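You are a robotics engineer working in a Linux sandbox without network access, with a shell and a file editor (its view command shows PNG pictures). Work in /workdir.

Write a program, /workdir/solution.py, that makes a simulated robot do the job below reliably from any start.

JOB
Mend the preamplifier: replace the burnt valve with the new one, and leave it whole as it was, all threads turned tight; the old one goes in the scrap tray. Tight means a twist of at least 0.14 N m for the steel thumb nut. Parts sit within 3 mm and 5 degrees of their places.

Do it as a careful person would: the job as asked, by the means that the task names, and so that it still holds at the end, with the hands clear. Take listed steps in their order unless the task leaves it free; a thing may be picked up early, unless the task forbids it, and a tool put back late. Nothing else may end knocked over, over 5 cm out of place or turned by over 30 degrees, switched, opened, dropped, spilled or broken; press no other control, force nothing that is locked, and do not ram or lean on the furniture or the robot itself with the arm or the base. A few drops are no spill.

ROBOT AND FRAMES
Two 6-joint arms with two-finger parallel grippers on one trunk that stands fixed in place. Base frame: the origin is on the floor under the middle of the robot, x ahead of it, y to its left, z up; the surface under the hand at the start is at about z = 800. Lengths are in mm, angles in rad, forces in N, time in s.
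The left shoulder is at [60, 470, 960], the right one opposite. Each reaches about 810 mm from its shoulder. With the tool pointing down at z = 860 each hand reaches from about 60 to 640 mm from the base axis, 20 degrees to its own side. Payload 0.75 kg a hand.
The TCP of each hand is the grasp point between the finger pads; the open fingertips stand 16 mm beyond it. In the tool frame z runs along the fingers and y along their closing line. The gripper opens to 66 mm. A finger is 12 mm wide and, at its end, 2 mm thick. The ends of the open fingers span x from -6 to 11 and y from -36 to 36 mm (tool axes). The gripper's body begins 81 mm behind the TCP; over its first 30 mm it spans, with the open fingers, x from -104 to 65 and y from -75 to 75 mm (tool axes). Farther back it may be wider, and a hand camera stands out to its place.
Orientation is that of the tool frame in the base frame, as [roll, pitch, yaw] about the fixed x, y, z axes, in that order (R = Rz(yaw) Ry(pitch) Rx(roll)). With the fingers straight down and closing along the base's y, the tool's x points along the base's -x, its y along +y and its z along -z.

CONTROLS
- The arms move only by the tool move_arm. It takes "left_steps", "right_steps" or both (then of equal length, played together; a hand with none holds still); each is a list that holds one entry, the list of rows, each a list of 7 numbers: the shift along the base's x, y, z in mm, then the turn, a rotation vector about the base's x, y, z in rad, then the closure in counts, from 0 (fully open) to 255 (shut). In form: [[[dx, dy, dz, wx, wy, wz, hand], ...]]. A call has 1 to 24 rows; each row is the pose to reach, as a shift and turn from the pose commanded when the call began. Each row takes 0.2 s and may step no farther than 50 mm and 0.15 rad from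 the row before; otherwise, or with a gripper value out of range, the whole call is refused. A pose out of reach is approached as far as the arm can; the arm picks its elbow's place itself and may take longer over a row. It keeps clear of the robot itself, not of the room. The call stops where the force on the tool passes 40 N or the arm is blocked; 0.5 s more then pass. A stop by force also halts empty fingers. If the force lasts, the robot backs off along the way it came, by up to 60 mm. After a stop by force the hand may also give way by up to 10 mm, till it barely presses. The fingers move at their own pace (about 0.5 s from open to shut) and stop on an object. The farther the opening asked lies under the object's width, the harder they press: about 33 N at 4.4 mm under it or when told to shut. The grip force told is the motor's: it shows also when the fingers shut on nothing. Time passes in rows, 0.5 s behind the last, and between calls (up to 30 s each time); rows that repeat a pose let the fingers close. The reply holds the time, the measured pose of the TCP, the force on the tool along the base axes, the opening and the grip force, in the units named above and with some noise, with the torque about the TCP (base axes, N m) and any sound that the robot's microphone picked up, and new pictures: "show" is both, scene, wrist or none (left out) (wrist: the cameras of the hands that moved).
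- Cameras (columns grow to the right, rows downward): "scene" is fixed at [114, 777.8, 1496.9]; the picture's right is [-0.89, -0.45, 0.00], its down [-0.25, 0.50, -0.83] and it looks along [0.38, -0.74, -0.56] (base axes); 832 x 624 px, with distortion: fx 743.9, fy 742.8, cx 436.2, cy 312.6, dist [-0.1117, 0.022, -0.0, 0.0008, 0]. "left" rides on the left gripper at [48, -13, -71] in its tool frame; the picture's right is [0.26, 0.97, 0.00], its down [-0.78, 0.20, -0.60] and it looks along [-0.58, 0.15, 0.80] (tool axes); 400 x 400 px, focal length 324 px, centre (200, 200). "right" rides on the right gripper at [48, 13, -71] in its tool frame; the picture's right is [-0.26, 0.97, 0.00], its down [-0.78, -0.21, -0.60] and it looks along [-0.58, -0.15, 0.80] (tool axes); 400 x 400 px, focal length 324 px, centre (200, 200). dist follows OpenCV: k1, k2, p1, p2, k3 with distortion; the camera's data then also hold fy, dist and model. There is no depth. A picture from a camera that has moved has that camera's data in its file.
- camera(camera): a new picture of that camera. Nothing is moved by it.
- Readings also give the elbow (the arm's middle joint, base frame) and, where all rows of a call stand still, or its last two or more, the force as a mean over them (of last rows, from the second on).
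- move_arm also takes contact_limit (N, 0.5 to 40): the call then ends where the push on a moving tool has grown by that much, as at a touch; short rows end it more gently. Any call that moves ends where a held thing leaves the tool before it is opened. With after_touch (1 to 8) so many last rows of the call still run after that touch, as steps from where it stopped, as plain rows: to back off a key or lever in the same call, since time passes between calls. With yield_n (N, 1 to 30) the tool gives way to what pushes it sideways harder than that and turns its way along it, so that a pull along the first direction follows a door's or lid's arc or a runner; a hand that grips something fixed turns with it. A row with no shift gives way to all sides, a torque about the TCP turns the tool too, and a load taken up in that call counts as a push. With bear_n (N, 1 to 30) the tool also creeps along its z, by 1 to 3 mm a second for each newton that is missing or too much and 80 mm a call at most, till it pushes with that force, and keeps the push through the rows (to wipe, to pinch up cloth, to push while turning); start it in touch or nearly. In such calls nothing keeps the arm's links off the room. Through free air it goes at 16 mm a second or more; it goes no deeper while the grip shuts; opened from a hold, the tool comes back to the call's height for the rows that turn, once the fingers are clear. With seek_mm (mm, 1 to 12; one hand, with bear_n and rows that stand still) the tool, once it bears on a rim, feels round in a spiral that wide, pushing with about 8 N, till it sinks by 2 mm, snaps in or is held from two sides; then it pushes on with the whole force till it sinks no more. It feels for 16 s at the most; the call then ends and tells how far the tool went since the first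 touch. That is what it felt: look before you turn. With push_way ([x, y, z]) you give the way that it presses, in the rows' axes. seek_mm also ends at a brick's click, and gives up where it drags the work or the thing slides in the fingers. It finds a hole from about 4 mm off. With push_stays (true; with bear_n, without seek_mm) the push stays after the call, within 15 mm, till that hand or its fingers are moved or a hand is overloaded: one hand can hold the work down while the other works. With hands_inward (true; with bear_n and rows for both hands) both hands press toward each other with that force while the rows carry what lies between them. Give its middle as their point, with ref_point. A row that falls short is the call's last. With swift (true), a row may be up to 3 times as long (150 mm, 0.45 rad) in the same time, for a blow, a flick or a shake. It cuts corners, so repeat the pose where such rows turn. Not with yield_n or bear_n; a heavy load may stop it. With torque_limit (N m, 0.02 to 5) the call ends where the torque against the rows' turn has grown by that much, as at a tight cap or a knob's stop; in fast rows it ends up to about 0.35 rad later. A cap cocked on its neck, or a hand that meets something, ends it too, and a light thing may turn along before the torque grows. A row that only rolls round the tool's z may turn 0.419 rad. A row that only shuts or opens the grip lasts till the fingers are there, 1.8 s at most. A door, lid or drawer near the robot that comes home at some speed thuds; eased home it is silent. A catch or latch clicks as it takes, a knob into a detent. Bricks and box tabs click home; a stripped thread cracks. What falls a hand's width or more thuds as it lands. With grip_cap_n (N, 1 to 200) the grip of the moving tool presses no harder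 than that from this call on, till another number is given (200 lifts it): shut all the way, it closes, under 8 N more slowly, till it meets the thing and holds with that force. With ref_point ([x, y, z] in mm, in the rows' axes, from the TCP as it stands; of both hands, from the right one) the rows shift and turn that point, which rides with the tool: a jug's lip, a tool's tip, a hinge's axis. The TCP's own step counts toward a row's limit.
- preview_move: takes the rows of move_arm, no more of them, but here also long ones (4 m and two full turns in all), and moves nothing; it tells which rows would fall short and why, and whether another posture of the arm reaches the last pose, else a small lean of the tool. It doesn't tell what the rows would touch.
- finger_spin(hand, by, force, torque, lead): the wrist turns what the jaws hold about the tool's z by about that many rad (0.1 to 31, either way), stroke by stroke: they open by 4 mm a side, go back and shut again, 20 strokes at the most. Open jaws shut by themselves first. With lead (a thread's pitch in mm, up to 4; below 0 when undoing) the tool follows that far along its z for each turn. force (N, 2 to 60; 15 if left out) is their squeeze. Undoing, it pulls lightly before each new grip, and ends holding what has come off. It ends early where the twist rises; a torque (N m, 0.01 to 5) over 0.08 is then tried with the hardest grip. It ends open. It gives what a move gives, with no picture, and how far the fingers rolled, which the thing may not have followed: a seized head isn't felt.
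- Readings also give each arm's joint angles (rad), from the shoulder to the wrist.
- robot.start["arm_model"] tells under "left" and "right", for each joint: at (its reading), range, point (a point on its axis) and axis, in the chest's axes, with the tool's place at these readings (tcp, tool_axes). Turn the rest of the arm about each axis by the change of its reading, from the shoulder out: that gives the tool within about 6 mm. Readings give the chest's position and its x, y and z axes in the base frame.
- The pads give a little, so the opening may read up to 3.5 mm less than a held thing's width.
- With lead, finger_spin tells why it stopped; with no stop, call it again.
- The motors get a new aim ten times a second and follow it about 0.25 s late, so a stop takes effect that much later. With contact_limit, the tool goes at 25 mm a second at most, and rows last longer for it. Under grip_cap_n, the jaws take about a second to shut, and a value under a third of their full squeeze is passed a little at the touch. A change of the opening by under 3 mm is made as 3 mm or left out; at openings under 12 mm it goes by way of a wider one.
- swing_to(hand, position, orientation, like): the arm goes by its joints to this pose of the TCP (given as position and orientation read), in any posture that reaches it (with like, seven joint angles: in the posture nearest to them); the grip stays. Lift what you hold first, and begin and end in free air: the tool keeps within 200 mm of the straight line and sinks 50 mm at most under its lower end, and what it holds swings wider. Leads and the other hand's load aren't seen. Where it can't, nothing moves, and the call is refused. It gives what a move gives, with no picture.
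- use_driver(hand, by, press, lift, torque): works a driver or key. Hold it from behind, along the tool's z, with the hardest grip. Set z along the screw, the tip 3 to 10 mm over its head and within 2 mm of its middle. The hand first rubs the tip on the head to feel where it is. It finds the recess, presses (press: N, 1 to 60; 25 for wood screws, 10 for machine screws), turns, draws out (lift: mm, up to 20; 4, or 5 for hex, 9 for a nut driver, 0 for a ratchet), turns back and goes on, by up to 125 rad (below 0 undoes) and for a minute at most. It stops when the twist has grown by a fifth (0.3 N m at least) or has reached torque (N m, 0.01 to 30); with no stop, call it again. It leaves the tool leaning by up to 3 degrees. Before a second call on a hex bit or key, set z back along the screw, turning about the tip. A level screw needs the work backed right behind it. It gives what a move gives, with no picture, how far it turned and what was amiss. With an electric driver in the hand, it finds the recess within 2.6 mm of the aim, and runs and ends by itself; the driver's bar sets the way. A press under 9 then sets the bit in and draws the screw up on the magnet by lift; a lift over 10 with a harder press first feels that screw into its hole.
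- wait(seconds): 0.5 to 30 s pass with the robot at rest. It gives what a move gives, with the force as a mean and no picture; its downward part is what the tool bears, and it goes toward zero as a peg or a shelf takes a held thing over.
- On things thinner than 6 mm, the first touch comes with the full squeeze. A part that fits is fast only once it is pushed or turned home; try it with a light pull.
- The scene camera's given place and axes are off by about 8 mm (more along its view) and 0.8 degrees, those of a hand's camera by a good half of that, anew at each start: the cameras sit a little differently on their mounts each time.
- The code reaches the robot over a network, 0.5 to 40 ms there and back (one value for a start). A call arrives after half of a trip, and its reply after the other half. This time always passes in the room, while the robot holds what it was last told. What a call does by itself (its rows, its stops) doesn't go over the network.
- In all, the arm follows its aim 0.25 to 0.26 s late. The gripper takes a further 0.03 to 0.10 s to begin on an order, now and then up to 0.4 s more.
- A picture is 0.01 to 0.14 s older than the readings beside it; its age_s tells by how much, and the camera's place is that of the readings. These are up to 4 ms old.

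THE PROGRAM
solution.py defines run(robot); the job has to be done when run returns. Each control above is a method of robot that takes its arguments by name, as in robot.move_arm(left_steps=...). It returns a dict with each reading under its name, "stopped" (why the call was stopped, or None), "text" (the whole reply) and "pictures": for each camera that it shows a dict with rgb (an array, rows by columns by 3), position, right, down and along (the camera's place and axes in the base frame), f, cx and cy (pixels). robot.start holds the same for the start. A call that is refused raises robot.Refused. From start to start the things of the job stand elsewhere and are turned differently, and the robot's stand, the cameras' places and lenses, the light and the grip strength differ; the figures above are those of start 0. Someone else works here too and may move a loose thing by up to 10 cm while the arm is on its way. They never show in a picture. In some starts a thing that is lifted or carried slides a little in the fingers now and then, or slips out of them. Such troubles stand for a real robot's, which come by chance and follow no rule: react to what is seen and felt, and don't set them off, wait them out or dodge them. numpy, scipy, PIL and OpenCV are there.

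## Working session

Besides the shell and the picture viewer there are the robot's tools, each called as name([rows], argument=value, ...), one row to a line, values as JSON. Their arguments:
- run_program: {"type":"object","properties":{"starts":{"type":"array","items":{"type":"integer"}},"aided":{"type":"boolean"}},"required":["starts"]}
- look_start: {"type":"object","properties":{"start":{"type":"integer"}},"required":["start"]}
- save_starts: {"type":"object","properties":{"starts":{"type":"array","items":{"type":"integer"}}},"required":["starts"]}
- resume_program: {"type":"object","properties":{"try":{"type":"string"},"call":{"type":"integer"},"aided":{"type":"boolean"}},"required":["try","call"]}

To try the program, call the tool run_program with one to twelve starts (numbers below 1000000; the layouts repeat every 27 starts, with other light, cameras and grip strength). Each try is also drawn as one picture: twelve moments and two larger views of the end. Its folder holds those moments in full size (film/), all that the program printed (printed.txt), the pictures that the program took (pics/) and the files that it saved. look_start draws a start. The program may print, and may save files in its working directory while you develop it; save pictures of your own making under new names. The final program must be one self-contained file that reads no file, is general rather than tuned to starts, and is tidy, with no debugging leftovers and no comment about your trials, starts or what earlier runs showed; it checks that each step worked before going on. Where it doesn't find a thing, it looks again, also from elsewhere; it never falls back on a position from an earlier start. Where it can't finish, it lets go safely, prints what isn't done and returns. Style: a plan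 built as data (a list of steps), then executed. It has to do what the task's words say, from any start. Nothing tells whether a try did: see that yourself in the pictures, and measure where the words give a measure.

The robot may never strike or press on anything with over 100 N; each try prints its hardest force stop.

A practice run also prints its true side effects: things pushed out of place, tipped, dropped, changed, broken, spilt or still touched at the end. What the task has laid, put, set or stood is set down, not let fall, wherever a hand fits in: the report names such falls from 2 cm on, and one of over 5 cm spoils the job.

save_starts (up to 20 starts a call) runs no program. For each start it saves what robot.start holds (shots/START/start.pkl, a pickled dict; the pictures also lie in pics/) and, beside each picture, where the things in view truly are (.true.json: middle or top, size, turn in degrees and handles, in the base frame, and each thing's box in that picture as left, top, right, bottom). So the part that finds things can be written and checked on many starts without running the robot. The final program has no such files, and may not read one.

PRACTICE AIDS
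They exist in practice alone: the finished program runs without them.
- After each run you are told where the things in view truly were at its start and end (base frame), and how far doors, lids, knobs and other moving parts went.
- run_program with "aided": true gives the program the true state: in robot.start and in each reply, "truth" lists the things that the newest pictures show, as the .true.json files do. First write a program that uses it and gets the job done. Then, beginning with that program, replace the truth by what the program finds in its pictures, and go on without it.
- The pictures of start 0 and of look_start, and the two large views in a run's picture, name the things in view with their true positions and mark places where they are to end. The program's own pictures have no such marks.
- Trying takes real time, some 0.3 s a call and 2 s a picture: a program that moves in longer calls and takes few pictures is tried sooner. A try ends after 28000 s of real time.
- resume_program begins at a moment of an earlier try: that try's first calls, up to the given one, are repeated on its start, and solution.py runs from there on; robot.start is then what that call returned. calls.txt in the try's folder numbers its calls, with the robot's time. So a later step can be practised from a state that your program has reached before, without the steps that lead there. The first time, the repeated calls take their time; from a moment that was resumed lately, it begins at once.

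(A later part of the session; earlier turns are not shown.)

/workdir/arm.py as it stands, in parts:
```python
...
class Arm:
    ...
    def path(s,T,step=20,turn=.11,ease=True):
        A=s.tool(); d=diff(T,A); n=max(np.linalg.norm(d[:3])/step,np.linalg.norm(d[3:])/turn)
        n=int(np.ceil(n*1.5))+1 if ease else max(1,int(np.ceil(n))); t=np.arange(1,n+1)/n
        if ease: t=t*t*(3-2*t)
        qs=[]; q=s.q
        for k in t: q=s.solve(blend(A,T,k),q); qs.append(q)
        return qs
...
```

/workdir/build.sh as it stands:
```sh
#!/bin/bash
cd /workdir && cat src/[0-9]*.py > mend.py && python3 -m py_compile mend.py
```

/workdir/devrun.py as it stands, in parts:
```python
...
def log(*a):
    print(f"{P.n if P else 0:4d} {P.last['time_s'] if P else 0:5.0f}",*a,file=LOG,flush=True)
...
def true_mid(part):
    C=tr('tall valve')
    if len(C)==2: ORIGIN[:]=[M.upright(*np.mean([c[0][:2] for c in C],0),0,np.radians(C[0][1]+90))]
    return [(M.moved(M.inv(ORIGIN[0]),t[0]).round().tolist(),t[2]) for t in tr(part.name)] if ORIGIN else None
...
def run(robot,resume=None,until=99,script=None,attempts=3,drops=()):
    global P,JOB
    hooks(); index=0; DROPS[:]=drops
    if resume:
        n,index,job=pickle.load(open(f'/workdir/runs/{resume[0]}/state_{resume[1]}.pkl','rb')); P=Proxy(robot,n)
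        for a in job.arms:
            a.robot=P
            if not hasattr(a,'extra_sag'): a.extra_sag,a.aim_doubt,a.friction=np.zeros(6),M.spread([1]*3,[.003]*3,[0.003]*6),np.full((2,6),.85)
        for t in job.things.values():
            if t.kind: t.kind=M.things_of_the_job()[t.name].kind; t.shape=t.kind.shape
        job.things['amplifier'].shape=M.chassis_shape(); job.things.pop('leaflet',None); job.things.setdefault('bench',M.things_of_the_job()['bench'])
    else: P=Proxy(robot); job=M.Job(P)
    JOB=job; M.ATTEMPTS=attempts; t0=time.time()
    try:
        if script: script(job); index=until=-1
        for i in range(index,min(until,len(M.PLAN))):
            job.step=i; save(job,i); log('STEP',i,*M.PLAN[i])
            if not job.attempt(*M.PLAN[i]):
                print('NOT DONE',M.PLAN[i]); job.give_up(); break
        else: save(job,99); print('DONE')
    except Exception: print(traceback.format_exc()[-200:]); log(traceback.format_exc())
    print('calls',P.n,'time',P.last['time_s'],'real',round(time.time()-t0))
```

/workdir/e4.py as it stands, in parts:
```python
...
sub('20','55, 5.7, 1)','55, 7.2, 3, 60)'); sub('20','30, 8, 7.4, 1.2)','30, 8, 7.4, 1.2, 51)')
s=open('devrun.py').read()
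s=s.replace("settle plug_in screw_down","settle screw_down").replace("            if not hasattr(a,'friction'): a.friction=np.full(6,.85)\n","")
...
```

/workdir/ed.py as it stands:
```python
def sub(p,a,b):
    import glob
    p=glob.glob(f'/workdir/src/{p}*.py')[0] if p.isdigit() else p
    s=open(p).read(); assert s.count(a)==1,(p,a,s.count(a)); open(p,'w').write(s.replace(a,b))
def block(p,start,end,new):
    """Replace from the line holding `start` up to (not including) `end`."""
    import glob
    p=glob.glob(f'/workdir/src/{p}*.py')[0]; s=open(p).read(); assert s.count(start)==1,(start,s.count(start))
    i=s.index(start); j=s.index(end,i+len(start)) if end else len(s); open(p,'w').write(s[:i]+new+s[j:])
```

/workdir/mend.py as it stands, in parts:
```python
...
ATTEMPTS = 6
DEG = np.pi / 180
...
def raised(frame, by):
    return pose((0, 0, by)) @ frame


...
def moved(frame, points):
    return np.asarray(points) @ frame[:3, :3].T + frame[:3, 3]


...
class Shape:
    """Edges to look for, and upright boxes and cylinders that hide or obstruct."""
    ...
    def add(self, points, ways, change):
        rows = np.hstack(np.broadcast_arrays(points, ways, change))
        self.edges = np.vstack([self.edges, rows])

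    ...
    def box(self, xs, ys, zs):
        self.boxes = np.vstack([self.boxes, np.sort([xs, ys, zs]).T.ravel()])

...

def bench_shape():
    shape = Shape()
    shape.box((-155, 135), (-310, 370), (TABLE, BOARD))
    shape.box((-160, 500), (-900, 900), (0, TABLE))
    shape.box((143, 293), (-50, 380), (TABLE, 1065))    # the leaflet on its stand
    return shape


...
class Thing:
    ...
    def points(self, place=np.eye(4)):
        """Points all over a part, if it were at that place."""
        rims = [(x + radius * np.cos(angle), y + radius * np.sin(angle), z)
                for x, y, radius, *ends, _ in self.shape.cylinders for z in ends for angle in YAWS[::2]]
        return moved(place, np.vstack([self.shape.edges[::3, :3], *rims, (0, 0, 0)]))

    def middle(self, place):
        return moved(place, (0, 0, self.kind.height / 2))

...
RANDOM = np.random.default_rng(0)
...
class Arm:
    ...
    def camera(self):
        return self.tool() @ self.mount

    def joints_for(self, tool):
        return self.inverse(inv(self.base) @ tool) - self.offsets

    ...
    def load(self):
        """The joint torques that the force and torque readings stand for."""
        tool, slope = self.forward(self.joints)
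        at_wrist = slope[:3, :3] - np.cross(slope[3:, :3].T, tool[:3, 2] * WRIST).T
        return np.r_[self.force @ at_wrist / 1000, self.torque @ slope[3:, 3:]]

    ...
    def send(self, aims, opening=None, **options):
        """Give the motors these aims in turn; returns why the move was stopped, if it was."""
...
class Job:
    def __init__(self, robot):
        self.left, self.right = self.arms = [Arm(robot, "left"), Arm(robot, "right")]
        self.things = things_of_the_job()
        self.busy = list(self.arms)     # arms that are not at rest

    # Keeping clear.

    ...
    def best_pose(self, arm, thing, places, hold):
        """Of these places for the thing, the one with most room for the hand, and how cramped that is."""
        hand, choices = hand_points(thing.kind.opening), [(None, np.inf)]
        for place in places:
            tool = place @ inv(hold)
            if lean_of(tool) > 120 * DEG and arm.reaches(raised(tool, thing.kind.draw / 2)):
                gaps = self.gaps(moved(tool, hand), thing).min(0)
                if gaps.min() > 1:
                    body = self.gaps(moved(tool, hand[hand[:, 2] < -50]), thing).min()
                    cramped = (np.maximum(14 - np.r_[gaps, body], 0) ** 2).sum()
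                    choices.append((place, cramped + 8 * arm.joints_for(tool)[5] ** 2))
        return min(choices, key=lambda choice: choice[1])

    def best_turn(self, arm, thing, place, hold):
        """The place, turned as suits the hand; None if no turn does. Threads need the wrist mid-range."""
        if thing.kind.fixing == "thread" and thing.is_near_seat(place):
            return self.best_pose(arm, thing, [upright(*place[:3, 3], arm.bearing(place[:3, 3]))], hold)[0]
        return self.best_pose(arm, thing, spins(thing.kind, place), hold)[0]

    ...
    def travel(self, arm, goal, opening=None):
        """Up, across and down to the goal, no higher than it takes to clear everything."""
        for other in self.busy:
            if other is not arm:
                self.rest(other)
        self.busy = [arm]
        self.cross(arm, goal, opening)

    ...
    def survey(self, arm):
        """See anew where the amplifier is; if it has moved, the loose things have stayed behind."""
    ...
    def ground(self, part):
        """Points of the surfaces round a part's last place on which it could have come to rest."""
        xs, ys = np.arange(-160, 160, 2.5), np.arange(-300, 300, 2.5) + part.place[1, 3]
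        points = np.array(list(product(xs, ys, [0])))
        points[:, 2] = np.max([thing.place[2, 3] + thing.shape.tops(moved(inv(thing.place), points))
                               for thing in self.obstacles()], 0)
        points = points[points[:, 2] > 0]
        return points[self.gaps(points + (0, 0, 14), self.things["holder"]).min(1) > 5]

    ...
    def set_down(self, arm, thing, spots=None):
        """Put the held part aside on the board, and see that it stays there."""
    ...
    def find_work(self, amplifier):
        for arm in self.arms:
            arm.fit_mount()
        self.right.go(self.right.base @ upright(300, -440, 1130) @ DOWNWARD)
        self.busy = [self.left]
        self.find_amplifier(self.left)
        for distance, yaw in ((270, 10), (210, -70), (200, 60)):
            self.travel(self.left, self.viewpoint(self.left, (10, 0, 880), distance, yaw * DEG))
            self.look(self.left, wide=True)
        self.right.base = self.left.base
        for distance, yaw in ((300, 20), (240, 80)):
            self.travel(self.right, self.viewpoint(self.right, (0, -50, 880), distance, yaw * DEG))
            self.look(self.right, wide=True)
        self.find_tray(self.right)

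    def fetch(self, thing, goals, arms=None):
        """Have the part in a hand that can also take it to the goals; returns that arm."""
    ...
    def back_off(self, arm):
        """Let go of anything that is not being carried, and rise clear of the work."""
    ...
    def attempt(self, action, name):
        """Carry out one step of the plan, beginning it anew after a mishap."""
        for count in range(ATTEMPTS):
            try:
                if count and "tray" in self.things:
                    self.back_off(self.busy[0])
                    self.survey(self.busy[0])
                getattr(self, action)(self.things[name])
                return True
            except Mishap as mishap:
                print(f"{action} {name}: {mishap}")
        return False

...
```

```bash
cd /workdir && cat > t74.py <<'E'
import pickle,sys,numpy as np
from mend import *
np.set_printoptions(precision=0,suppress=True,linewidth=200)
run,a,b=sys.argv[1],int(sys.argv[2]),int(sys.argv[3])
f=open(f'runs/{run}/send.pkl','rb'); R=[]
while True:
    try: R.append(pickle.load(f))
    except EOFError: break
for r in R:
    if a<=r['n']<=b:
        print(r['n'],'q0',r['q0']/DEG,'q',r['q']/DEG,r['stop']); print(r['aims'][::max(1,len(r['aims'])//8)]/DEG, r['aims'][-1]/DEG)
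E
python3 t74.py 038_start18 141 143; python3 -c "
import pickle
d=pickle.load(open('shots/18/start.pkl','rb'))
import numpy as np
for j in d['arm_model']['left']['joints'] if 'joints' in d['arm_model']['left'] else d['arm_model']['left']: print(j)
"
```

```text
143 q0 [ 65.  14. 124. -52.  45. 123.] q [ 69.  12. 136. -87.  44. -35.] out of reach
[[ 65.  11. 123. -51.  46. 121.]
 [ 65.   8. 122. -49.  48. 116.]
 [ 66.  10. 123. -52.  48. 101.]
 [ 67.  10. 125. -57.  48.  75.]
 [ 69.  10. 127. -64.  48.  42.]
 [ 70.   9. 130. -71.  47.   9.]
 [ 70.   9. 133. -78.  46. -19.]
 [ 69.   8. 135. -82.  45. -37.]
 [ 69.  10. 135. -84.  45. -39.]] [ 69.  16. 136. -90.  45. -30.]
at
range
point
axis
slides
tcp
tool_axes
```

```bash
cd /workdir && python3 -c "
import pickle
d=pickle.load(open('shots/18/start.pkl','rb'))
import numpy as np
for s in ('left','right'): print(np.round(np.degrees(d['arm_model'][s]['range'])).tolist())
"; grep -n "reach" runs/038_start18/printed.txt | head -3; python3 - <<'E'
import pickle,numpy as np
from mend import *
np.set_printoptions(precision=1,suppress=True,linewidth=200)
f=open('/workdir/runs/038_start18/send.pkl','rb'); R=[]
while True:
    try: R.append(pickle.load(f))
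    except EOFError: break
for r in R:
    if r['n'] in (143,150,157,160): print(r['n'],len(r['aims']),r['q']/DEG); print(r['aims'][-9:]/DEG)
E
```

```text
[[-175.0, 175.0], [-104.0, 70.0], [0.0, 0.0], [2.0, 178.0], [-175.0, 175.0], [-105.0, 126.0], [-175.0, 175.0]]
[[-175.0, 175.0], [-104.0, 70.0], [0.0, 0.0], [2.0, 178.0], [-175.0, 175.0], [-105.0, 126.0], [-175.0, 175.0]]
2:take_off left nut: out of reach
3:take_off left nut: out of reach
4:take_off left nut: out of reach
143 45 [ 69.3  12.5 136.  -86.6  44.3 -35.1]
[[ 69.4   8.2 135.1 -82.8  45.1 -38.9]
 [ 69.4   8.2 135.2 -83.1  45.  -40. ]
 [ 69.4   8.2 135.3 -83.2  45.  -40.4]
 [ 69.4   8.2 135.3 -83.2  45.  -40.4]
 [ 69.4  10.3 135.4 -84.2  44.9 -38.6]
 [ 69.4  12.7 135.7 -86.5  44.6 -35.1]
 [ 69.4  15.1 135.9 -88.8  44.5 -31.6]
 [ 69.4  16.2 135.9 -89.8  44.5 -30.1]
 [ 69.4  16.2 135.9 -89.8  44.5 -30.1]]
150 40 [ 69.4  12.5 136.1 -86.5  44.5 -34.9]
[[ 69.7   6.1 134.2 -79.8  46.3 -42.7]
 [ 69.6   6.  134.7 -80.6  45.7 -43.5]
 [ 69.5   6.  134.9 -80.8  45.5 -43.7]
 [ 69.5   6.  134.9 -80.8  45.5 -43.7]
 [ 69.5   8.4 135.2 -82.2  45.2 -41.4]
 [ 69.5  11.5 135.6 -85.2  44.9 -36.8]
 [ 69.5  14.7 135.9 -88.3  44.6 -32.1]
 [ 69.5  16.2 136.  -89.6  44.6 -30.1]
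 [ 69.5  16.2 136.  -89.6  44.6 -30.1]]
157 40 [ 69.5  12.7 136.  -86.4  44.8 -34.9]
[[ 69.8   6.1 134.2 -79.8  46.3 -42.7]
 [ 69.6   6.  134.7 -80.5  45.7 -43.5]
 [ 69.5   6.  134.9 -80.8  45.5 -43.7]
 [ 69.5   6.  134.9 -80.8  45.5 -43.7]
 [ 69.5   8.4 135.1 -82.1  45.3 -41.4]
 [ 69.5  11.5 135.6 -85.1  44.9 -36.8]
 [ 69.5  14.7 135.9 -88.2  44.7 -32.2]
 [ 69.5  16.2 136.  -89.5  44.7 -30.1]
 [ 69.5  16.2 136.  -89.5  44.7 -30.1]]
160 8 [ 69.6  12.7 135.9 -86.   44.7 -35.3]
[[ 69.5  -0.3 132.6 -72.9  47.8 -55.4]
 [ 69.6   1.8 133.5 -75.3  46.9 -51.7]
 [ 69.7   5.  134.5 -78.6  46.  -46.5]
 [ 69.7   8.7 135.3 -82.4  45.2 -40.7]
 [ 69.7  12.4 135.8 -86.   44.8 -35.4]
 [ 69.8  15.1 135.9 -88.5  44.7 -31.6]
 [ 69.8  16.2 135.9 -89.5  44.7 -30.1]
 [ 69.8  16.2 135.9 -89.5  44.7 -30.1]]
```

```bash
cd /workdir && cat > solution.py <<'F'
def run(robot):
    print(robot.start['text'][:600])
    r=robot.preview_move(left_steps=[[[0,0,-10,0,0,0,255],[0,0,-20,0,0,0,255],[20,-40,-20,0,0,0,255]]])
    print({k:v for k,v in r.items() if k not in('pictures','truth')})
    r=robot.camera(camera='scene')
F
```

```text
(no output)
```

resume_program(try="038_start18", call=143)

```text
start 18: the program ran to its end; ended at 268 s after 2 calls; force stops 0; side effects: guard nut is still touched; picture: runs/039_start18/film.png
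truly, at the start (base frame, mm): valve guard middle [390.0, 15.0, 933.0], turned -90.0 degrees; tall valve middle [390.0, 65.0, 898.0], turned -90.0 degrees; tall valve middle [390.0, -35.0, 898.0], turned -90.0 degrees; new valve middle [310.0, -195.0, 846.0], turned 90.0 degrees; screening can middle [390.0, 15.0, 891.0], turned -90.0 degrees; steel thumb nut middle [390.0, 105.0, 949.0], turned -90.0 degrees; steel thumb nut middle [390.0, -75.0, 949.0], turned -90.0 degrees; burnt valve middle [390.0, 15.0, 889.0], turned -90.0 degrees; scrap tray top [413.0, -198.0, 819.0], turned 71.0 degrees; preamplifier chassis middle [414.0, 15.0, 884.0], turned -90.0 degrees; repair board middle [380.0, 45.0, 813.0], turned -90.0 degrees; scrap tray middle [413.0, -198.0, 828.0], turned 71.0 degrees; preamplifier leaflet middle [644.0, 172.0, 933.0], turned -89.0 degrees
truly, at the end (base frame, mm): valve guard middle [391.0, 15.0, 933.0], turned -90.0 degrees; tall valve middle [391.0, 65.0, 898.0], turned -90.0 degrees; tall valve middle [391.0, -35.0, 898.0], turned -90.0 degrees; new valve middle [310.0, -195.0, 846.0], turned 90.0 degrees; screening can middle [391.0, 15.0, 891.0], turned -90.0 degrees; steel thumb nut middle [346.0, 206.0, 855.0], turned -68.0 degrees; steel thumb nut middle [390.0, -75.0, 949.0], turned -90.0 degrees; burnt valve middle [391.0, 15.0, 889.0], turned -90.0 degrees; scrap tray top [413.0, -198.0, 819.0], turned 71.0 degrees; repair board middle [380.0, 45.0, 813.0], turned -90.0 degrees; preamplifier chassis middle [416.0, 15.0, 884.0], turned -90.0 degrees; preamplifier leaflet middle [644.0, 172.0, 933.0], turned -89.0 degrees; loan card middle [580.0, 450.0, 801.0], turned -180.0 degrees; map sheet middle [350.0, -680.0, 800.0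], its own corners [[455.0, -531.0, 800.0], [245.0, -531.0, 800.0], [245.0, -828.0, 800.0], [455.0, -828.0, 800.0]], 100% lying open; scrap tray middle [413.0, -198.0, 828.0], turned 71.0 degrees; booklet middle [600.0, -410.0, 803.0], turned -97.0 degrees
time_s: 267.7
left_position: [313.8, 194.3, 857.8]
left_orientation: [2.988, -0.876, 0.112]
left_contact_force: [-1.0, -1.9, 4.1]
left_ft_torque: [0.09, -0.04, 0.21]
left_grip_width: 19.4
left_grip_force: 32.9
left_joint angles: [1.208, 0.222, 0.0, 2.37, -1.508, 0.777, -0.613]
left_elbow: [104.1, 354.0, 1240.1]
left hand out of reach, approached as far as the arm can: row 1 (row 1: the arm would meet the robot's body; short by 13.0 mm and 0.0 rad)
right_position: [302.9, -444.2, 1134.5]
right_orientation: [-3.129, 0.022, 3.058]
right_contact_force: [-0.1, 0.0, 0.6]
right_ft_torque: [0.01, 0.0,
{'stopped': None, 'text': "left hand would fall short: row 1, 2, 3 (row 1: the arm would meet the robot's body; short by 10.0 mm and 0.0 rad; no clear posture reaches the last pose from here; it does with the tool turned by [0.0, -0.262, 0.035] rad about the base axes)", 'left hand would fall short': "row 1, 2, 3 (row 1: the arm would meet the robot's body; short by 10.0 mm and 0.0 rad; no clear posture reaches the last pose from here; it does with the tool turned by [0.0, -0.262, 0.035] rad about the base axes)"}
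```

```bash
cd /workdir && cat > solution.py <<'F'
import re
def run(robot):
    for dx,dy in ((0,0),(20,0),(50,0),(100,0),(0,-50),(0,-100),(0,-200),(0,50),(0,100),(-50,0),(-50,-100),(-100,-200)):
        r=robot.preview_move(left_steps=[[[0,0,120,0,0,0,255],[dx,dy,120,0,0,0,255],[dx,dy,-80,0,0,0,255]]])
        print(dx,dy,r['text'][:125])
F
```

```text
(no output)
```

resume_program(try="038_start18", call=143)

```text
start 18: the program ran to its end; ended at 268 s after 12 calls; force stops 0; side effects: guard nut is still touched; picture: runs/040_start18/film.png
truly, at the start (base frame, mm): valve guard middle [390.0, 15.0, 933.0], turned -90.0 degrees; tall valve middle [390.0, 65.0, 898.0], turned -90.0 degrees; tall valve middle [390.0, -35.0, 898.0], turned -90.0 degrees; new valve middle [310.0, -195.0, 846.0], turned 90.0 degrees; screening can middle [390.0, 15.0, 891.0], turned -90.0 degrees; steel thumb nut middle [390.0, 105.0, 949.0], turned -90.0 degrees; steel thumb nut middle [390.0, -75.0, 949.0], turned -90.0 degrees; burnt valve middle [390.0, 15.0, 889.0], turned -90.0 degrees; scrap tray top [413.0, -198.0, 819.0], turned 71.0 degrees; preamplifier chassis middle [414.0, 15.0, 884.0], turned -90.0 degrees; repair board middle [380.0, 45.0, 813.0], turned -90.0 degrees; scrap tray middle [413.0, -198.0, 828.0], turned 71.0 degrees; preamplifier leaflet middle [644.0, 172.0, 933.0], turned -89.0 degrees
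truly, at the end (base frame, mm): valve guard middle [391.0, 15.0, 933.0], turned -90.0 degrees; tall valve middle [391.0, 65.0, 898.0], turned -90.0 degrees; tall valve middle [391.0, -35.0, 898.0], turned -90.0 degrees; new valve middle [310.0, -195.0, 846.0], turned 90.0 degrees; screening can middle [391.0, 15.0, 891.0], turned -90.0 degrees; steel thumb nut middle [346.0, 206.0, 855.0], turned -68.0 degrees; steel thumb nut middle [390.0, -75.0, 949.0], turned -90.0 degrees; burnt valve middle [391.0, 15.0, 889.0], turned -90.0 degrees; scrap tray top [413.0, -198.0, 819.0], turned 71.0 degrees; repair board middle [380.0, 45.0, 813.0], turned -90.0 degrees; preamplifier chassis middle [416.0, 15.0, 884.0], turned -90.0 degrees; preamplifier leaflet middle [644.0, 172.0, 933.0], turned -89.0 degrees; loan card middle [580.0, 450.0, 801.0], turned -180.0 degrees; map sheet middle [350.0, -680.0, 800.0], its own corners [[455.0, -531.0, 800.0], [245.0, -531.0, 800.0], [245.0, -828.0, 800.0], [455.0, -828.0, 800.0]], 100% lying open; scrap tray middle [413.0, -198.0, 828.0], turned 71.0 degrees; booklet middle [600.0, -410.0, 803.0], turned -97.0 degrees
0 0 left hand would fall short: row 3 (row 3: the arm would meet the robot's body; short by 80.0 mm and 0.0 rad; no clear posture
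20 0 left hand would fall short: row 3 (row 3: the arm would meet the robot's body; short by 76.0 mm and 0.0 rad; no clear posture
50 0 every row is in reach
100 0 every row is in reach
0 -50 left hand would fall short: row 3 (row 3: the arm would meet the robot's body; short by 80.0 mm and 0.0 rad; no clear posture
0 -100 left hand would fall short: row 3 (row 3: the arm would meet the robot's body; short by 80.0 mm and 0.0 rad; no clear posture
0 -200 left hand would fall short: row 3 (row 3: the arm would meet the robot's body; short by 80.0 mm and 0.0 rad; no clear posture
0 50 left hand would fall short: row 3 (row 3: the arm would meet the robot's body; short by 80.0 mm and 0.0 rad; no clear posture
0 100 left hand would fall short: row 3 (row 3: the arm would meet the robot's body; short by 80.0 mm and 0.0 rad; no clear posture
-50 0 left hand would fall short: row 3 (row 3: the arm would meet the robot's body; short by 80.0 mm and 0.0 rad; no clear posture
-50 -100 left hand would fall short: row 3 (row 3: the arm would meet the robot's body; short by 80.0 mm and 0.0 rad; no clear posture
-100 -200 left hand would fall short: row 3 (row 3: the arm would meet the robot's body; short by 80.0 mm and 0.0 rad; no clear posture
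```

```bash
cd /workdir && python3 - <<'E'
from ed import *
sub('20','''def bench_shape():''','''def stand_shape():
    shape = Shape()
    shape.box((-400, 215), (-900, 900), (0, 840))       # with the berth that the robot gives it
    return shape


def bench_shape():''')
sub('50','''        self.right.base = self.left.base
''','''        self.right.base = self.left.base
        self.things["stand"] = Thing("stand", stand_shape(), self.left.base)
''')
sub('50','''        self.busy = list(self.arms)     # arms that are not at rest
''','''        self.busy = list(self.arms)     # arms that are not at rest
        self.tries = 0                  # of the present step; later ones vary their choices
''')
sub('50','''choices.append((place, cramped + 8 * arm.joints_for(tool)[5] ** 2))''','''twisted = (arm.joints_for(tool) ** 2) @ (0, 0, 0, 20, 0, 8)
                    choices.append((place, cramped + twisted + 20 * self.tries * RANDOM.random()))''')
sub('50','''        for count in range(ATTEMPTS):
            try:
                if count and "tray" in self.things:''','''        for self.tries in range(ATTEMPTS):
            try:
                if self.tries and "tray" in self.things:''')
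sub('50','''        points = points[points[:, 2] > 0]
''','''        points = points[(points[:, 2] > 0) & (moved(inv(self.left.base), points)[:, 0] > 230)]
''')
sub('devrun.py',"job.things.pop('leaflet',None);","job.tries=0; job.things.setdefault('stand',M.Thing('stand',M.stand_shape(),job.left.base)); job.things.pop('leaflet',None);")
E
cat > fuzz.py <<'E'
import numpy as np, mend as M, devrun as D
def make(names,seed):
    def script(job):
        rng=np.random.default_rng(seed); job.step=0; dead=set()
        for name in names:
            if name in dead: continue
            part=job.things[name]; D.log('TRIAL',name); n0=D.P.n
            try:
                arm=job.fetch(part,[part.seat]); seat=job.best_turn(arm,part,part.seat,arm.hold); hover=M.raised(seat,part.kind.draw+16)@M.inv(arm.hold)
                if rng.random()<.5:
                    D.DROPS[:]=[(name,0,rng.uniform(.3,.9))]; job.travel(arm,hover)
                else:
                    job.travel(arm,hover); D.DROPS[:]=[(name,0,rng.uniform(.15,.7))]; job.set_down(arm,part)
            except M.Mishap: pass
            D.DROPS[:]=[]; job.back_off(job.busy[0]); job.survey(job.busy[0]); at=part.middle(part.place).round(); true=D.true_mid(part)
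            ok=job.attempt('take_off',name); print(name,'lost at',at,'true',true,'OK' if ok else 'FAILED',D.P.n-n0)
            if not ok: dead.add(name); job.back_off(job.busy[0]); part.state='lost'
    return script
E
./build.sh && cat > solution.py <<'F'
import sys; sys.path.insert(0,'/workdir')
def run(robot):
    import devrun,fuzz
    devrun.run(robot,resume=('037_start13',6),attempts=2,script=fuzz.make(['can','left nut','new valve','can','right nut','new valve','guard'],1))
F
grep "STEP 6 " runs/037_start13/trace.txt runs/037_start18/trace.txt
```

```text
runs/037_start13/trace.txt: 305   469 STEP 6 put_on new valve
runs/037_start18/trace.txt: 284   464 STEP 6 put_on new valve
```

resume_program(try="037_start13", call=305, aided=true)

```text
start 13: the program ran to its end; ended at 1056 s after 325 calls; force stops 0; side effects: screening can on the floor; picture: runs/041_start13/film.png
truly, at the start (base frame, mm): valve guard middle [490.0, 165.0, 933.0], turned -90.0 degrees; tall valve middle [490.0, 215.0, 898.0], turned -90.0 degrees; tall valve middle [490.0, 115.0, 898.0], turned -90.0 degrees; new valve middle [410.0, -45.0, 846.0], turned 90.0 degrees; screening can middle [490.0, 165.0, 891.0], turned -90.0 degrees; steel thumb nut middle [490.0, 255.0, 949.0], turned -90.0 degrees; steel thumb nut middle [490.0, 75.0, 949.0], turned -90.0 degrees; scrap tray top [504.0, -68.0, 819.0], turned 81.0 degrees; preamplifier chassis middle [514.0, 165.0, 884.0], turned -90.0 degrees; repair board middle [480.0, 195.0, 813.0], turned -90.0 degrees; scrap tray middle [504.0, -68.0, 828.0], turned 81.0 degrees; preamplifier leaflet middle [739.0, 309.0, 933.0], turned -90.0 degrees
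truly, at the end (base frame, mm): valve guard middle [569.0, 435.0, 823.0], turned -92.0 degrees; tall valve middle [474.0, 220.0, 898.0], turned -86.0 degrees; tall valve middle [481.0, 120.0, 898.0], turned -86.0 degrees; new valve middle [444.0, 112.0, 871.0], turned 6.0 degrees; steel thumb nut middle [408.0, 476.0, 822.0], turned 161.0 degrees; steel thumb nut middle [418.0, 357.0, 822.0], turned -50.0 degrees; preamplifier chassis middle [502.0, 171.0, 884.0], turned -86.0 degrees; repair board middle [480.0, 195.0, 813.0], turned -90.0 degrees; scrap tray middle [504.0, -68.0, 828.0], turned 81.0 degrees; preamplifier leaflet middle [739.0, 309.0, 933.0], turned -90.0 degrees; map sheet middle [450.0, -530.0, 800.0], its own corners [[555.0, -381.0, 800.0], [345.0, -381.0, 800.0], [345.0, -678.0, 800.0], [555.0, -678.0, 800.0]], 100% lying open
truly, parts that move: label printer print key slides from 0 (shut) to 3 (open) mm: -0 at the start, -0 to -0 on the way, -0 at the end; label printer z key slides from 0 (shut) to 3 (open) mm: -0 at the start, -0 to -0 on the way, -0 at the end; label printer y key slides from 0 (shut) to 3 (open) mm: -0 at the start, -0 to -0 on the way, -0 at the end
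can lost at [-51. 192. 986.] true [([-50.0, 190.0, 845.0], 0)] OK 51
take_off left nut: stopped in row 8 (left hand): the held thing left the tool; the commanded pose is now the measured one
left nut lost at [  0.  90. 980.] true [([0.0, 90.0, 954.0], 0), ([-100.0, 250.0, 822.0], 0)] OK 69
take_off new valve: no hand can get at the new valve
take_off new valve: no hand can get at the new valve
new valve lost at [-26. -67. 988.] true [([-38.0, -56.0, 871.0], 90)] FAILED 75
take_off can: no hand can get at the can
take_off can: no hand can get at the can
can lost at [ -23.   97. 1006.] true [([-308.0, 147.0, 14.0], 90)] FAILED 44
right nut lost at [ -4. -64. 981.] true [([-0.0, -90.0, 954.0], 0)] OK 53
take_off guard: no hand can get at the guard
take_off guard: no hand can get at the guard
guard lost at [ 43. 242. 823.] true [([110.0, 258.0, 823.0], 0)] FAILED 24
DONE
calls 630 time 1055.5 real 495
```

```bash
cd /workdir && grep -v "sight\|trim\|pull\|roll" runs/041_start13/trace.txt | cut -c1-200 | head -150
```

```text
 305   469 TRIAL can
 308   478   thing 0.86 111 [ 0.3  0.3 -0.1  0.  -0.  -0. ] mid [-98.6 310.3 844.5] lean 0 
 310   479   thing 0.7 111 [ 0.3  0.2  0.  -0.  -0.  -0. ] mid [-98.3 310.5 844.6] lean 0 
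 314   484   take can left pinch [-98.9 310.2 859.4] yaw 0 tilt 0 [-0.6  0.8 -0.5] 44.0 [([387.0, 475.0, 845.0], -31.0, 0)]
 315   485   shut can left pinch [-98.7 310.2 859.4] yaw 0 tilt 0 [-0.9 -0.3  0.1] 27.0 
 316   487   lift can left pinch [-101.1  310.   923.9] yaw 0 tilt 0 [ 1.  -0.4 -7.9] 27.0 
 319   499    ! heard: thud
 319   499 MISHAP DEV DROP
 326   509   likely 1.5 [([-50.0, 190.0, 845.0], 0)] [([-50.0, 190.0, 845.0], 0)]
 328   513   thing 0.75 111 [ 0.1 -0.4  0.3  0.1  0.1  0. ] mid [-51.9 189.8 845.4] lean 0 [([-50.0, 190.0, 845.0], 0)]
 328   513   thing 0.73 91 [ 0.2 -0.4  0.1  0.1  0.1  0. ] mid [-51.8 189.8 845.2] lean 180 [([-50.0, 190.0, 845.0], 0)]
 330   518   thing 0.86 111 [ 0.6 -0.7 -1.2 -0.1  0.2  0. ] mid [-51.2 189.1 844.2] lean 0 [([-50.0, 190.0, 845.0], 0)]
 330   518   thing 0.83 91 [ 0.7 -0.6 -1.1 -0.1  0.2  0. ] mid [-51.2 189.1 844.1] lean 180 [([-50.0, 190.0, 845.0], 0)]
 333   528   thing 0.89 111 [ 0.3  2.1 -0.   0.   0.   0. ] mid [-50.9 191.2 844.1] lean 0 [([-50.0, 190.0, 845.0], 0)]
 333   528   thing 0.87 91 [0.3 2.1 0.  0.  0.1 0. ] mid [-50.9 191.2 844.1] lean 180 [([-50.0, 190.0, 845.0], 0)]
 336   534   thing 0.78 111 [ 0.4 -2.   0.5 -0.1 -0.2 -0. ] mid [-50.6 189.2 844.6] lean 0 [([-50.0, 190.0, 845.0], 0)]
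 338   536   thing 0.59 111 [ 0.   0.2 -0.   0.1  0.3  0. ] mid [-50.4 189.3 844.6] lean 0 [([-50.0, 190.0, 845.0], 0)]
 344   542   take can left pinch [-50.6 189.2 860.6] yaw -31 tilt 0 [-2.1  1.5  0.8] 44.0 [([436.0, 355.0, 845.0], -63.0, 0)]
 345   544   shut can left pinch [-50.4 189.3 860.7] yaw -31 tilt 0 [-3.   1.8 -0.5] 27.0 
 346   546   lift can left pinch [-51.3 190.5 923.5] yaw -31 tilt 1 [ 0.8 -0.6 -7.6] 27.0 
 348   547   slide 0.60 [0.  0.  0.5 0.1 0.2 0. ] err (array([1.7, 0.6, 0.3]), 1)
 355   555   release can left pinch [-50.3 190.5 893.9] yaw -30 tilt 0 [ 1.  -0.1 -7.3] 44.0 
 356   555   thing 0.62 111 [-0.  -0.3  0.1  0.  -0.   0. ] mid [-48.6 189.7 845.1] lean 0 
 356   555   set_down can left pinch [-50.5 190.1 894.2] yaw -30 tilt 0 [ 1.  -0.1 -7.3] 44.0 [([438.0, 355.0, 845.0], -63.0, 0)]
 356   555 TRIAL left nut
 358   559   thing 0.6 85 [-0.5 -1.5  0.3 -0.  -0.   0. ] mid [-100.6  187.3  822.7] lean 0 
 360   560   thing 0.82 85 [-0.3 -0.3  0.6  0.  -0.   0. ] mid [-100.9  187.   823.2] lean 0 
 363   564   take left nut left pinch [-101.9  187.3  827.9] yaw 0 tilt 0 [-5.1  1.4 -0.6] 31.0 [([386.0, 353.0, 822.0], 38.0, 0), ([385.0, 415.0, 822.0], -4.0, 0)]
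 364   565   shut left nut left pinch [-101.8  187.1  828. ] yaw 0 tilt 0 [-2.4  1.   0.1] 20.7 
 365   566   lift left nut left pinch [-103.9  187.6  847.6] yaw 0 tilt 1 [-0.3  0.  -7.6] 20.7 
 366   572 MISHAP DEV DROP
 373   580   thing 0.55 85 [ 0.  -0.3  0.6 -0.3 -0.4  0. ] mid [ -0.   89.7 951.6] lean 0 [([0.0, 90.0, 954.0], 0), ([-100.0, 250.0, 822.0], 0)]
 373   580   thing 0.52 70 [ 0.9 -0.7  0.4  0.2 -0.1  0. ] mid [  0.9  89.4 951.4] lean 180 [([0.0, 90.0, 954.0], 0), ([-100.0, 250.0, 822.0], 0)]
 375   585   thing 0.49 85 [-0.6  0.1  0.6 -0.4 -0.7  0. ] mid [ -0.8  89.9 952.2] lean 1 [([0.0, 90.0, 954.0], 0), ([-100.0, 250.0, 822.0], 0)]
 375   585   thing 0.45 70 [-2.6 -0.6  0.2 -0.2 -0.2 -0. ] mid [ -1.6  88.7 951.6] lean 180 [([0.0, 90.0, 954.0], 0), ([-100.0, 250.0, 822.0], 0)]
 378   595   thing 0.44 84 [0.8 0.7 0.5 0.3 0.1 0. ] mid [  0.1  90.6 952.8] lean 1 [([0.0, 90.0, 954.0], 0), ([-100.0, 250.0, 822.0], 0)]
 378   595   thing 0.49 70 [ 1.6  2.8  0.6  0.2 -0.4  0. ] mid [  0.   91.6 952.3] lean 179 [([0.0, 90.0, 954.0], 0), ([-100.0, 250.0, 822.0], 0)]
 380   600   thing 0.58 85 [-0.1 -0.2  0.1 -0.  -0.   0. ] mid [  0.   90.3 952.9] lean 0 
 382   601   thing 0.55 85 [ 0.  -0.   0.1  0.  -0.   0. ] mid [  0.1  90.3 953. ] lean 0 
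 385   604   take left nut left pinch [  0.1  90.  957.3] yaw -26 tilt 0 [ 5.2 -1.3  1.4] 30.7 [([486.0, 255.0, 954.0], 12.0, 0), ([385.0, 415.0, 822.0], -4.0, 0)]
 388   610    ! stopped in row 8 (left hand): the held thing left the tool; the commanded pose is now the measured one
 388   610 MISHAP stopped in row 8 (left hand): the held thing left the tool; the commanded pose is now the measured one
 395   618   thing 0.59 84 [-0.8 -0.6  0.2  0.  -0.   0. ] mid [ -0.7  89.8 953.2] lean 0 
 397   620   thing 0.61 84 [-0.1  0.1  0.3 -0.   0.   0. ] mid [ -0.8  89.9 953.5] lean 0 
 408   632   take left nut left pinch [ -1.1  90.4 957.7] yaw -31 tilt 0 [ 8.9 -4.4  2.6] 30.7 [([472.0, 260.0, 954.0], 22.0, 0), ([385.0, 415.0, 822.0], -4.0, 0)]
 412   638   shut left nut left pinch [  1.   91.1 959.7] yaw 56 tilt 0 [2.4 0.1 3.4] 20.7 
 415   640   unscrew left nut left pinch [  2.8  90.4 969.2] yaw 56 tilt 1 [ 1.7 -1.  -5.9] 20.7 
 416   642   lift left nut left pinch [  2.   91.4 980.2] yaw 56 tilt 1 [ 2.7 -1.3 -6. ] 20.7 
 419   649   slide 0.63 [-0.6 -0.   0.5  0.  -0.2  0. ] err (array([ 1.1, -0.8, -0.5]), 1)
 424   654   release left nut left pinch [-47.2 310.2 848.1] yaw 15 tilt 0 [ 0.5 -0.4 -6.8] 30.7 
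 425   654   thing 0.72 84 [-0.6  0.2  0.6  0.  -0.   0. ] mid [-49.6 310.1 822.6] lean 0 
 425   654   set_down left nut left pinch [-47.5 310.7 848. ] yaw 15 tilt 0 [ 0.5 -0.4 -6.8] 30.7 [([408.0, 476.0, 822.0], 161.0, 0), ([385.0, 415.0, 822.0], -4.0, 0)]
 425   654 TRIAL new valve
 428   662   thing 0.62 123 [ 5.7 -0.   0.2 -0.   0.   0. ] mid [ -82.2 -209.8  846.7] lean 0 
 430   664   thing 0.52 126 [ 0.4  0.  -0.3 -0.   0.   0. ] mid [ -81.8 -209.8  846.4] lean 0 
 441   676   take new valve left pinch [ -81.5 -208.8  842.7] yaw -34 tilt 13 [-6.6 12.9 -2.4] 29.7 [([410.0, -45.0, 846.0], 90.0, 0)]
 442   677   shut new valve left pinch [ -81.5 -209.5  843. ] yaw -34 tilt 13 [ 0.5 -1.   0.6] 19.0 
 443   678   lift new valve left pinch [ -82.9 -208.   861.5] yaw -34 tilt 13 [ 1.5 -2.4 -7.1] 19.0 
 444   684    ! heard: thud
 444   684 MISHAP DEV DROP
 451   693   likely 2.3 [([12.0, -237.0, 825.0], 90)] [([-38.0, -56.0, 871.0], 90)]
 455   707   thing 0.14 134 [ 1.8 -4.4 -0.1 -0.   0.  -0.2] mid [   0.9 -234.   825.2] lean 90 [([-38.0, -56.0, 871.0], 90)]
 455   707   thing 0.2 146 [ 2.5 -4.7 -0.4 -0.7  0.8 -1.1] mid [   1.9 -234.8  824.4] lean 91 [([-38.0, -56.0, 871.0], 90)]
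 459   719   likely 2.3 [([18.0, 103.0, 886.0], 180)] [([-38.0, -56.0, 871.0], 90)]
 462   728   thing 0.3 138 [-6.   2.1  0.1 -0.1  1.7  0. ] mid [  8.8 100.7 886. ] lean 178 [([-38.0, -56.0, 871.0], 90)]
 462   728   thing 0.22 96 [-6.2  2.  -0.4 -0.8 -0.8 -0. ] mid [  9.  101.  885.5] lean 1 [([-38.0, -56.0, 871.0], 90)]
 465   735   thing 0.13 138 [-1.7  3.2 -0.   0.5  0.1  0. ] mid [ 13.8 102.1 885.9] lean 179 [([-38.0, -56.0, 871.0], 90)]
 465   735   thing 0.13 97 [-0.9  3.9 -0.3 -0.8 -0.5 -0. ] mid [ 14.4 102.9 885.6] lean 1 [([-38.0, -56.0, 871.0], 90)]
 467   738   likely 1.9 [([-38.0, -57.0, 870.0], 90)] [([-38.0, -56.0, 871.0], 90)]
 469   745   thing 0.3 138 [-6.8  0.6 -0.1  0.9  0.2 -0. ] mid [-44.3 -42.8 885.8] lean 178 [([-38.0, -56.0, 871.0], 90)]
 469   745   thing 0.28 99 [-7.  -0.6 -0.3 -0.1  0.4  0. ] mid [-44.2 -44.4 885.6] lean 2 [([-38.0, -56.0, 871.0], 90)]
 472   752   thing 0.37 138 [-1.5 -4.8  0.5 -0.4  1.4  0. ] mid [-39.5 -48.8 886.4] lean 178 [([-38.0, -56.0, 871.0], 90)]
 472   752   thing 0.35 104 [-1.  -4.3  0.2  0.2 -0.4 -0. ] mid [-38.6 -48.2 886.1] lean 1 [([-38.0, -56.0, 871.0], 90)]
 475   763   thing 0.34 139 [-2.6 -8.2 -0.2 -0.5 -0.5  0. ] mid [-41.8 -57.2 886.2] lean 178 [([-38.0, -56.0, 871.0], 90)]
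 475   763   thing 0.25 106 [-1.9  9.9  0.4  0.9  0.8  0. ] mid [-39.  -34.3 886.3] lean 3 [([-38.0, -56.0, 871.0], 90)]
 478   769   likely 2.3 [([-10.0, -217.0, 825.0], 90)] [([-38.0, -56.0, 871.0], 90)]
 480   774   thing 0.14 138 [-5.6  1.8 -0.2 -0.2  0.7 -0. ] mid [ 21.  -42.3 885.5] lean 179 [([-38.0, -56.0, 871.0], 90)]
 480   774   thing 0.14 98 [-3.9  0.6 -0.2 -0.1 -0.1 -0. ] mid [ 23.  -43.3 885.6] lean 1 [([-38.0, -56.0, 871.0], 90)]
 482   779   likely 2.7 [([18.0, -202.0, 825.0], 90)] [([-38.0, -56.0, 871.0], 90)]
 485   788   thing 0.07 135 [ 4.  -7.2  0.4  0.3  0.5  0.8] mid [  1.9 -40.3 870. ] lean 90 [([-38.0, -56.0, 871.0], 90)]
 485   788   thing 0.17 148 [ 3.9 -9.2  0.8 -0.3 -0.5 -0.6] mid [  1.9 -42.2 870.4] lean 89 [([-38.0, -56.0, 871.0], 90)]
 487   793   likely 2.3 [([-38.0, -57.0, 870.0], 90)] [([-38.0, -56.0, 871.0], 90)]
 489   800   thing 0.49 141 [ 0.5 -0.1  0.4  0.1  0.   0.3] mid [-37.7 -56.5 870. ] lean 90 [([-38.0, -56.0, 871.0], 90)]
 489   800   thing 0.54 143 [-0.4 -0.9  0.5 -2.1 -0.   0.4] mid [-38.3 -57.2 871.1] lean 88 [([-38.0, -56.0, 871.0], 90)]
 492   807   thing 0.46 143 [-0.7 -0.7 -0.4 -0.2 -0.  -0.2] mid [-38.3 -57.1 869.5] lean 90 [([-38.0, -56.0, 871.0], 90)]
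 492   807   thing 0.47 147 [ 1.2  0.5 -0.1 -1.2 -0.1 -1.1] mid [-37.6 -56.7 871.5] lean 87 [([-38.0, -56.0, 871.0], 90)]
 495   817   thing 0.54 149 [1.1 1.2 0.6 1.1 0.  1.4] mid [-37.9 -56.  870.6] lean 89 [([-38.0, -56.0, 871.0], 90)]
 495   817   thing 0.33 136 [-1.3  4.5  0.3  0.1  0.1  1. ] mid [-38.4 -52.2 871.8] lean 87 [([-38.0, -56.0, 871.0], 90)]
 495   817 MISHAP no hand can get at the new valve
 500   824 MISHAP no hand can get at the new valve
 503   828 TRIAL can
 505   832   thing 0.74 111 [-0.  -0.3  0.   0.  -0.   0. ] mid [-27.5 187.9 845.1] lean 0 
 507   833   thing 0.66 111 [0.2 0.  0.3 0.  0.  0. ] mid [-27.3 187.9 845.4] lean 0 
 514   841   take can left pinch [-28.1 188.3 861.3] yaw 11 tilt 0 [-2.3  1.5 -0.7] 44.0 [([438.0, 355.0, 845.0], -63.0, 0)]
 515   842   shut can left pinch [-28.  188.7 861.4] yaw 11 tilt 0 [-0.9  0.1  0.1] 27.1 
 516   844   lift can left pinch [-29.9 189.2 924.3] yaw 11 tilt 1 [ 0.7  0.1 -7.8] 27.1 
 519   855    ! heard: thud, thud
 519   855 MISHAP DEV DROP
 520   856    ! heard: thud, thud
 526   863   likely 1.6 [([112.0, 72.0, 845.0], 180)] [([-308.0, 147.0, 14.0], 90)]
 528   867   thing 0.18 70 [ 1.1  4.9  0.1 -0.   0.   0. ] mid [131.8 119.6 828.3] lean 92 [([-308.0, 147.0, 14.0], 90)]
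 528   867   thing 0.18 70 [ 1.1  4.9  0.1  0.1 -0.  -0. ] mid [131.8 119.6 828.4] lean 88 [([-308.0, 147.0, 14.0], 90)]
 531   874   likely 1.6 [([105.0, 242.0, 829.0], 90)] [([-308.0, 147.0, 14.0], 90)]
 534   882   thing 0.74 107 [ 1.6 12.9  0.1  2.7 -0.3  2.3] mid [127.9 329.7 827.9] lean 92 [([-308.0, 147.0, 14.0], 90)]
 534   882   thing 0.66 89 [ 2.7 12.5  0.2  2.4 -0.3  2. ] mid [126.8 329.6 830.7] lean 88 [([-308.0, 147.0, 14.0], 90)]
 537   889   thing 0.46 94 [-0.1  3.5 -0.2 -0.   0.  -0.4] mid [127.6 333.2 827.8] lean 92 [([-308.0, 147.0, 14.0], 90)]
 537   889   thing 0.47 114 [ 0.3  4.1 -0.4  0.   0.  -0.3] mid [127.3 333.7 830.2] lean 88 [([-308.0, 147.0, 14.0], 90)]
 541   901   thing 0.4 114 [-0.7 -1.  -0.2  0.5 -0.  -0.1] mid [126.8 332.2 827.3] lean 93 [([-308.0, 147.0, 14.0], 90)]
 541   901   thing 0.63 94 [-0.8 -5.6  0.  -0.7  0.1  0.2] mid [126.4 328.1 829.9] lean 89 [([-308.0, 147.0, 14.0], 90)]
 541   901 MISHAP no hand can get at the can
 547   911 MISHAP no hand can get at the can
 550   915 TRIAL right nut
 552   919   thing 0.59 85 [-1.5 -0.5  0.3  0.  -0.  -0. ] mid [-76.9 250.3 822.5] lean 0 
 554   921   thing 0.8 85 [-0.8 -0.2  0.7 -0.  -0.  -0. ] mid [-77.7 250.1 823.2] lean 0 
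 557   924   take right nut left pinch [-77.8 249.6 828.1] yaw -4 tilt 8 [-5.1  0.2 -0.1] 31.0 [([408.0, 476.0, 822.0], 161.0, 0), ([385.0, 415.0, 822.0], -4.0, 0)]
 558   925   shut right nut left pinch [-77.7 249.7 828.1] yaw -4 tilt 8 [ 1.3 -1.1 -0.5] 20.8 
 559   926   lift right nut left pinch [-79.2 250.3 847.9] yaw -5 tilt 8 [ 0.5 -1.3 -8.5] 20.8 
 562   937 MISHAP DEV DROP
 569   945   thing 0.51 85 [ 0.4 -0.9  0.6 -0.4 -0.8 -0. ] mid [  0.3 -90.8 951.6] lean 1 [([-0.0, -90.0, 954.0], 0)]
 569   945   thing 0.48 71 [ 1.7 -1.8  0.5  0.1 -0.4  0. ] mid [  1.8 -91.8 951.5] lean 180 [([-0.0, -90.0, 954.0], 0)]
 571   950   thing 0.58 84 [-0.9  0.4  0.5 -0.8 -0.2 -0. ] mid [ -0.7 -90.4 952.1] lean 2 [([-0.0, -90.0, 954.0], 0)]
 571   950   thing 0.55 71 [-2.5  0.2  0.3 -0.2  0.3 -0. ] mid [ -0.7 -91.6 951.8] lean 180 [([-0.0, -90.0, 954.0], 0)]
 574   960   thing 0.58 84 [ 0.8 -0.1  0.8  0.7  0.2  0. ] mid [  0.2 -90.5 952.9] lean 1 [([-0.0, -90.0, 954.0], 0)]
 574   960   thing 0.43 70 [ 1.3  2.3  0.3 -0.3 -0.1 -0. ] mid [  0.6 -89.3 952.1] lean 180 [([-0.0, -90.0, 954.0], 0)]
 576   965   thing 0.6 85 [-0.2 -0.1  0.2 -0.  -0.   0. ] mid [  0.1 -90.7 953.1] lean 0 
 578   967   thing 0.69 85 [-0.1  0.2  0.3 -0.  -0.   0. ] mid [ -0.1 -90.5 953.4] lean 0 
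 584   974   take right nut left pinch [  0.2 -91.3 957.8] yaw -46 tilt 8 [ 5.4 -5.1  1.4] 30.5 [([484.0, 80.0, 954.0], -38.0, 0)]
 590   983   shut right nut left pinch [  0.7 -90.2 958.1] yaw 10 tilt 7 [-6.3  6.   1. ] 21.3 
 592   985   unscrew right nut left pinch [  4.3 -93.1 971.1] yaw 11 tilt 9 [ 18.1 -16.8   2.7] 21.0 
 593   986   lift right nut left pinch [  3.3 -93.  978.9] yaw 11 tilt 9 [-18.6  15.3  -7.6] 21.0 
 596   993   slide 0.59 [-0.4 -0.   0.   0.   0.   0. ] err (array([ 1.8,  0.4, -0.5]), 3)
 602  1000   release right nut left pinch [-45.6 191.4 848.7] yaw 0 tilt 5 [ 0.2 -0.2 -6.5] 30.6 
 603  1000   thing 0.76 85 [-0.5 -0.1  0.7  0.  -0.   0. ] mid [-48.1 190.5 822.7] lean 0 
 603  1000   set_down right nut left pinch [-46.1 191.5 848.5] yaw 0 tilt 5 [ 0.2 -0.2 -6.5] 30.6 [([418.0, 357.0, 822.0], -50.0, 0)]
 603  1000 TRIAL guard
 606  1007   thing 0.16 211 [ 6.7 -0.5  0.1  0.   0.  -1. ] mid [ 49.4 242.3 822.9] lean 0 
 606  1007 MISHAP the guard is not where it was
 614  1021   likely 2.6 [([110.0, 259.0, 824.0], 0)] [([110.0, 258.0, 823.0], 0)]
 616  1026   thing 0.87 337 [-0.1  0.2  0.1  0.1  0.6  0.1] mid [108.5 259.5 823.4] lean 1 [([110.0, 258.0, 823.0], 0)]
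 618  1031   thing 0.94 281 [-0.3  0.1  0.3  0.3 -0.3  0.2] mid [108.2 259.6 823.7] lean 1 [([110.0, 258.0, 823.0], 0)]
 621  1041   thing 0.93 283 [ 0.4 -0.  -0.3  0.1 -1.1 -0. ] mid [108.4 259.5 823.4] lean 0 [([110.0, 258.0, 823.0], 0)]
 621  1041 MISHAP no hand can get at the guard
 627  1052 MISHAP no hand can get at the guard
```

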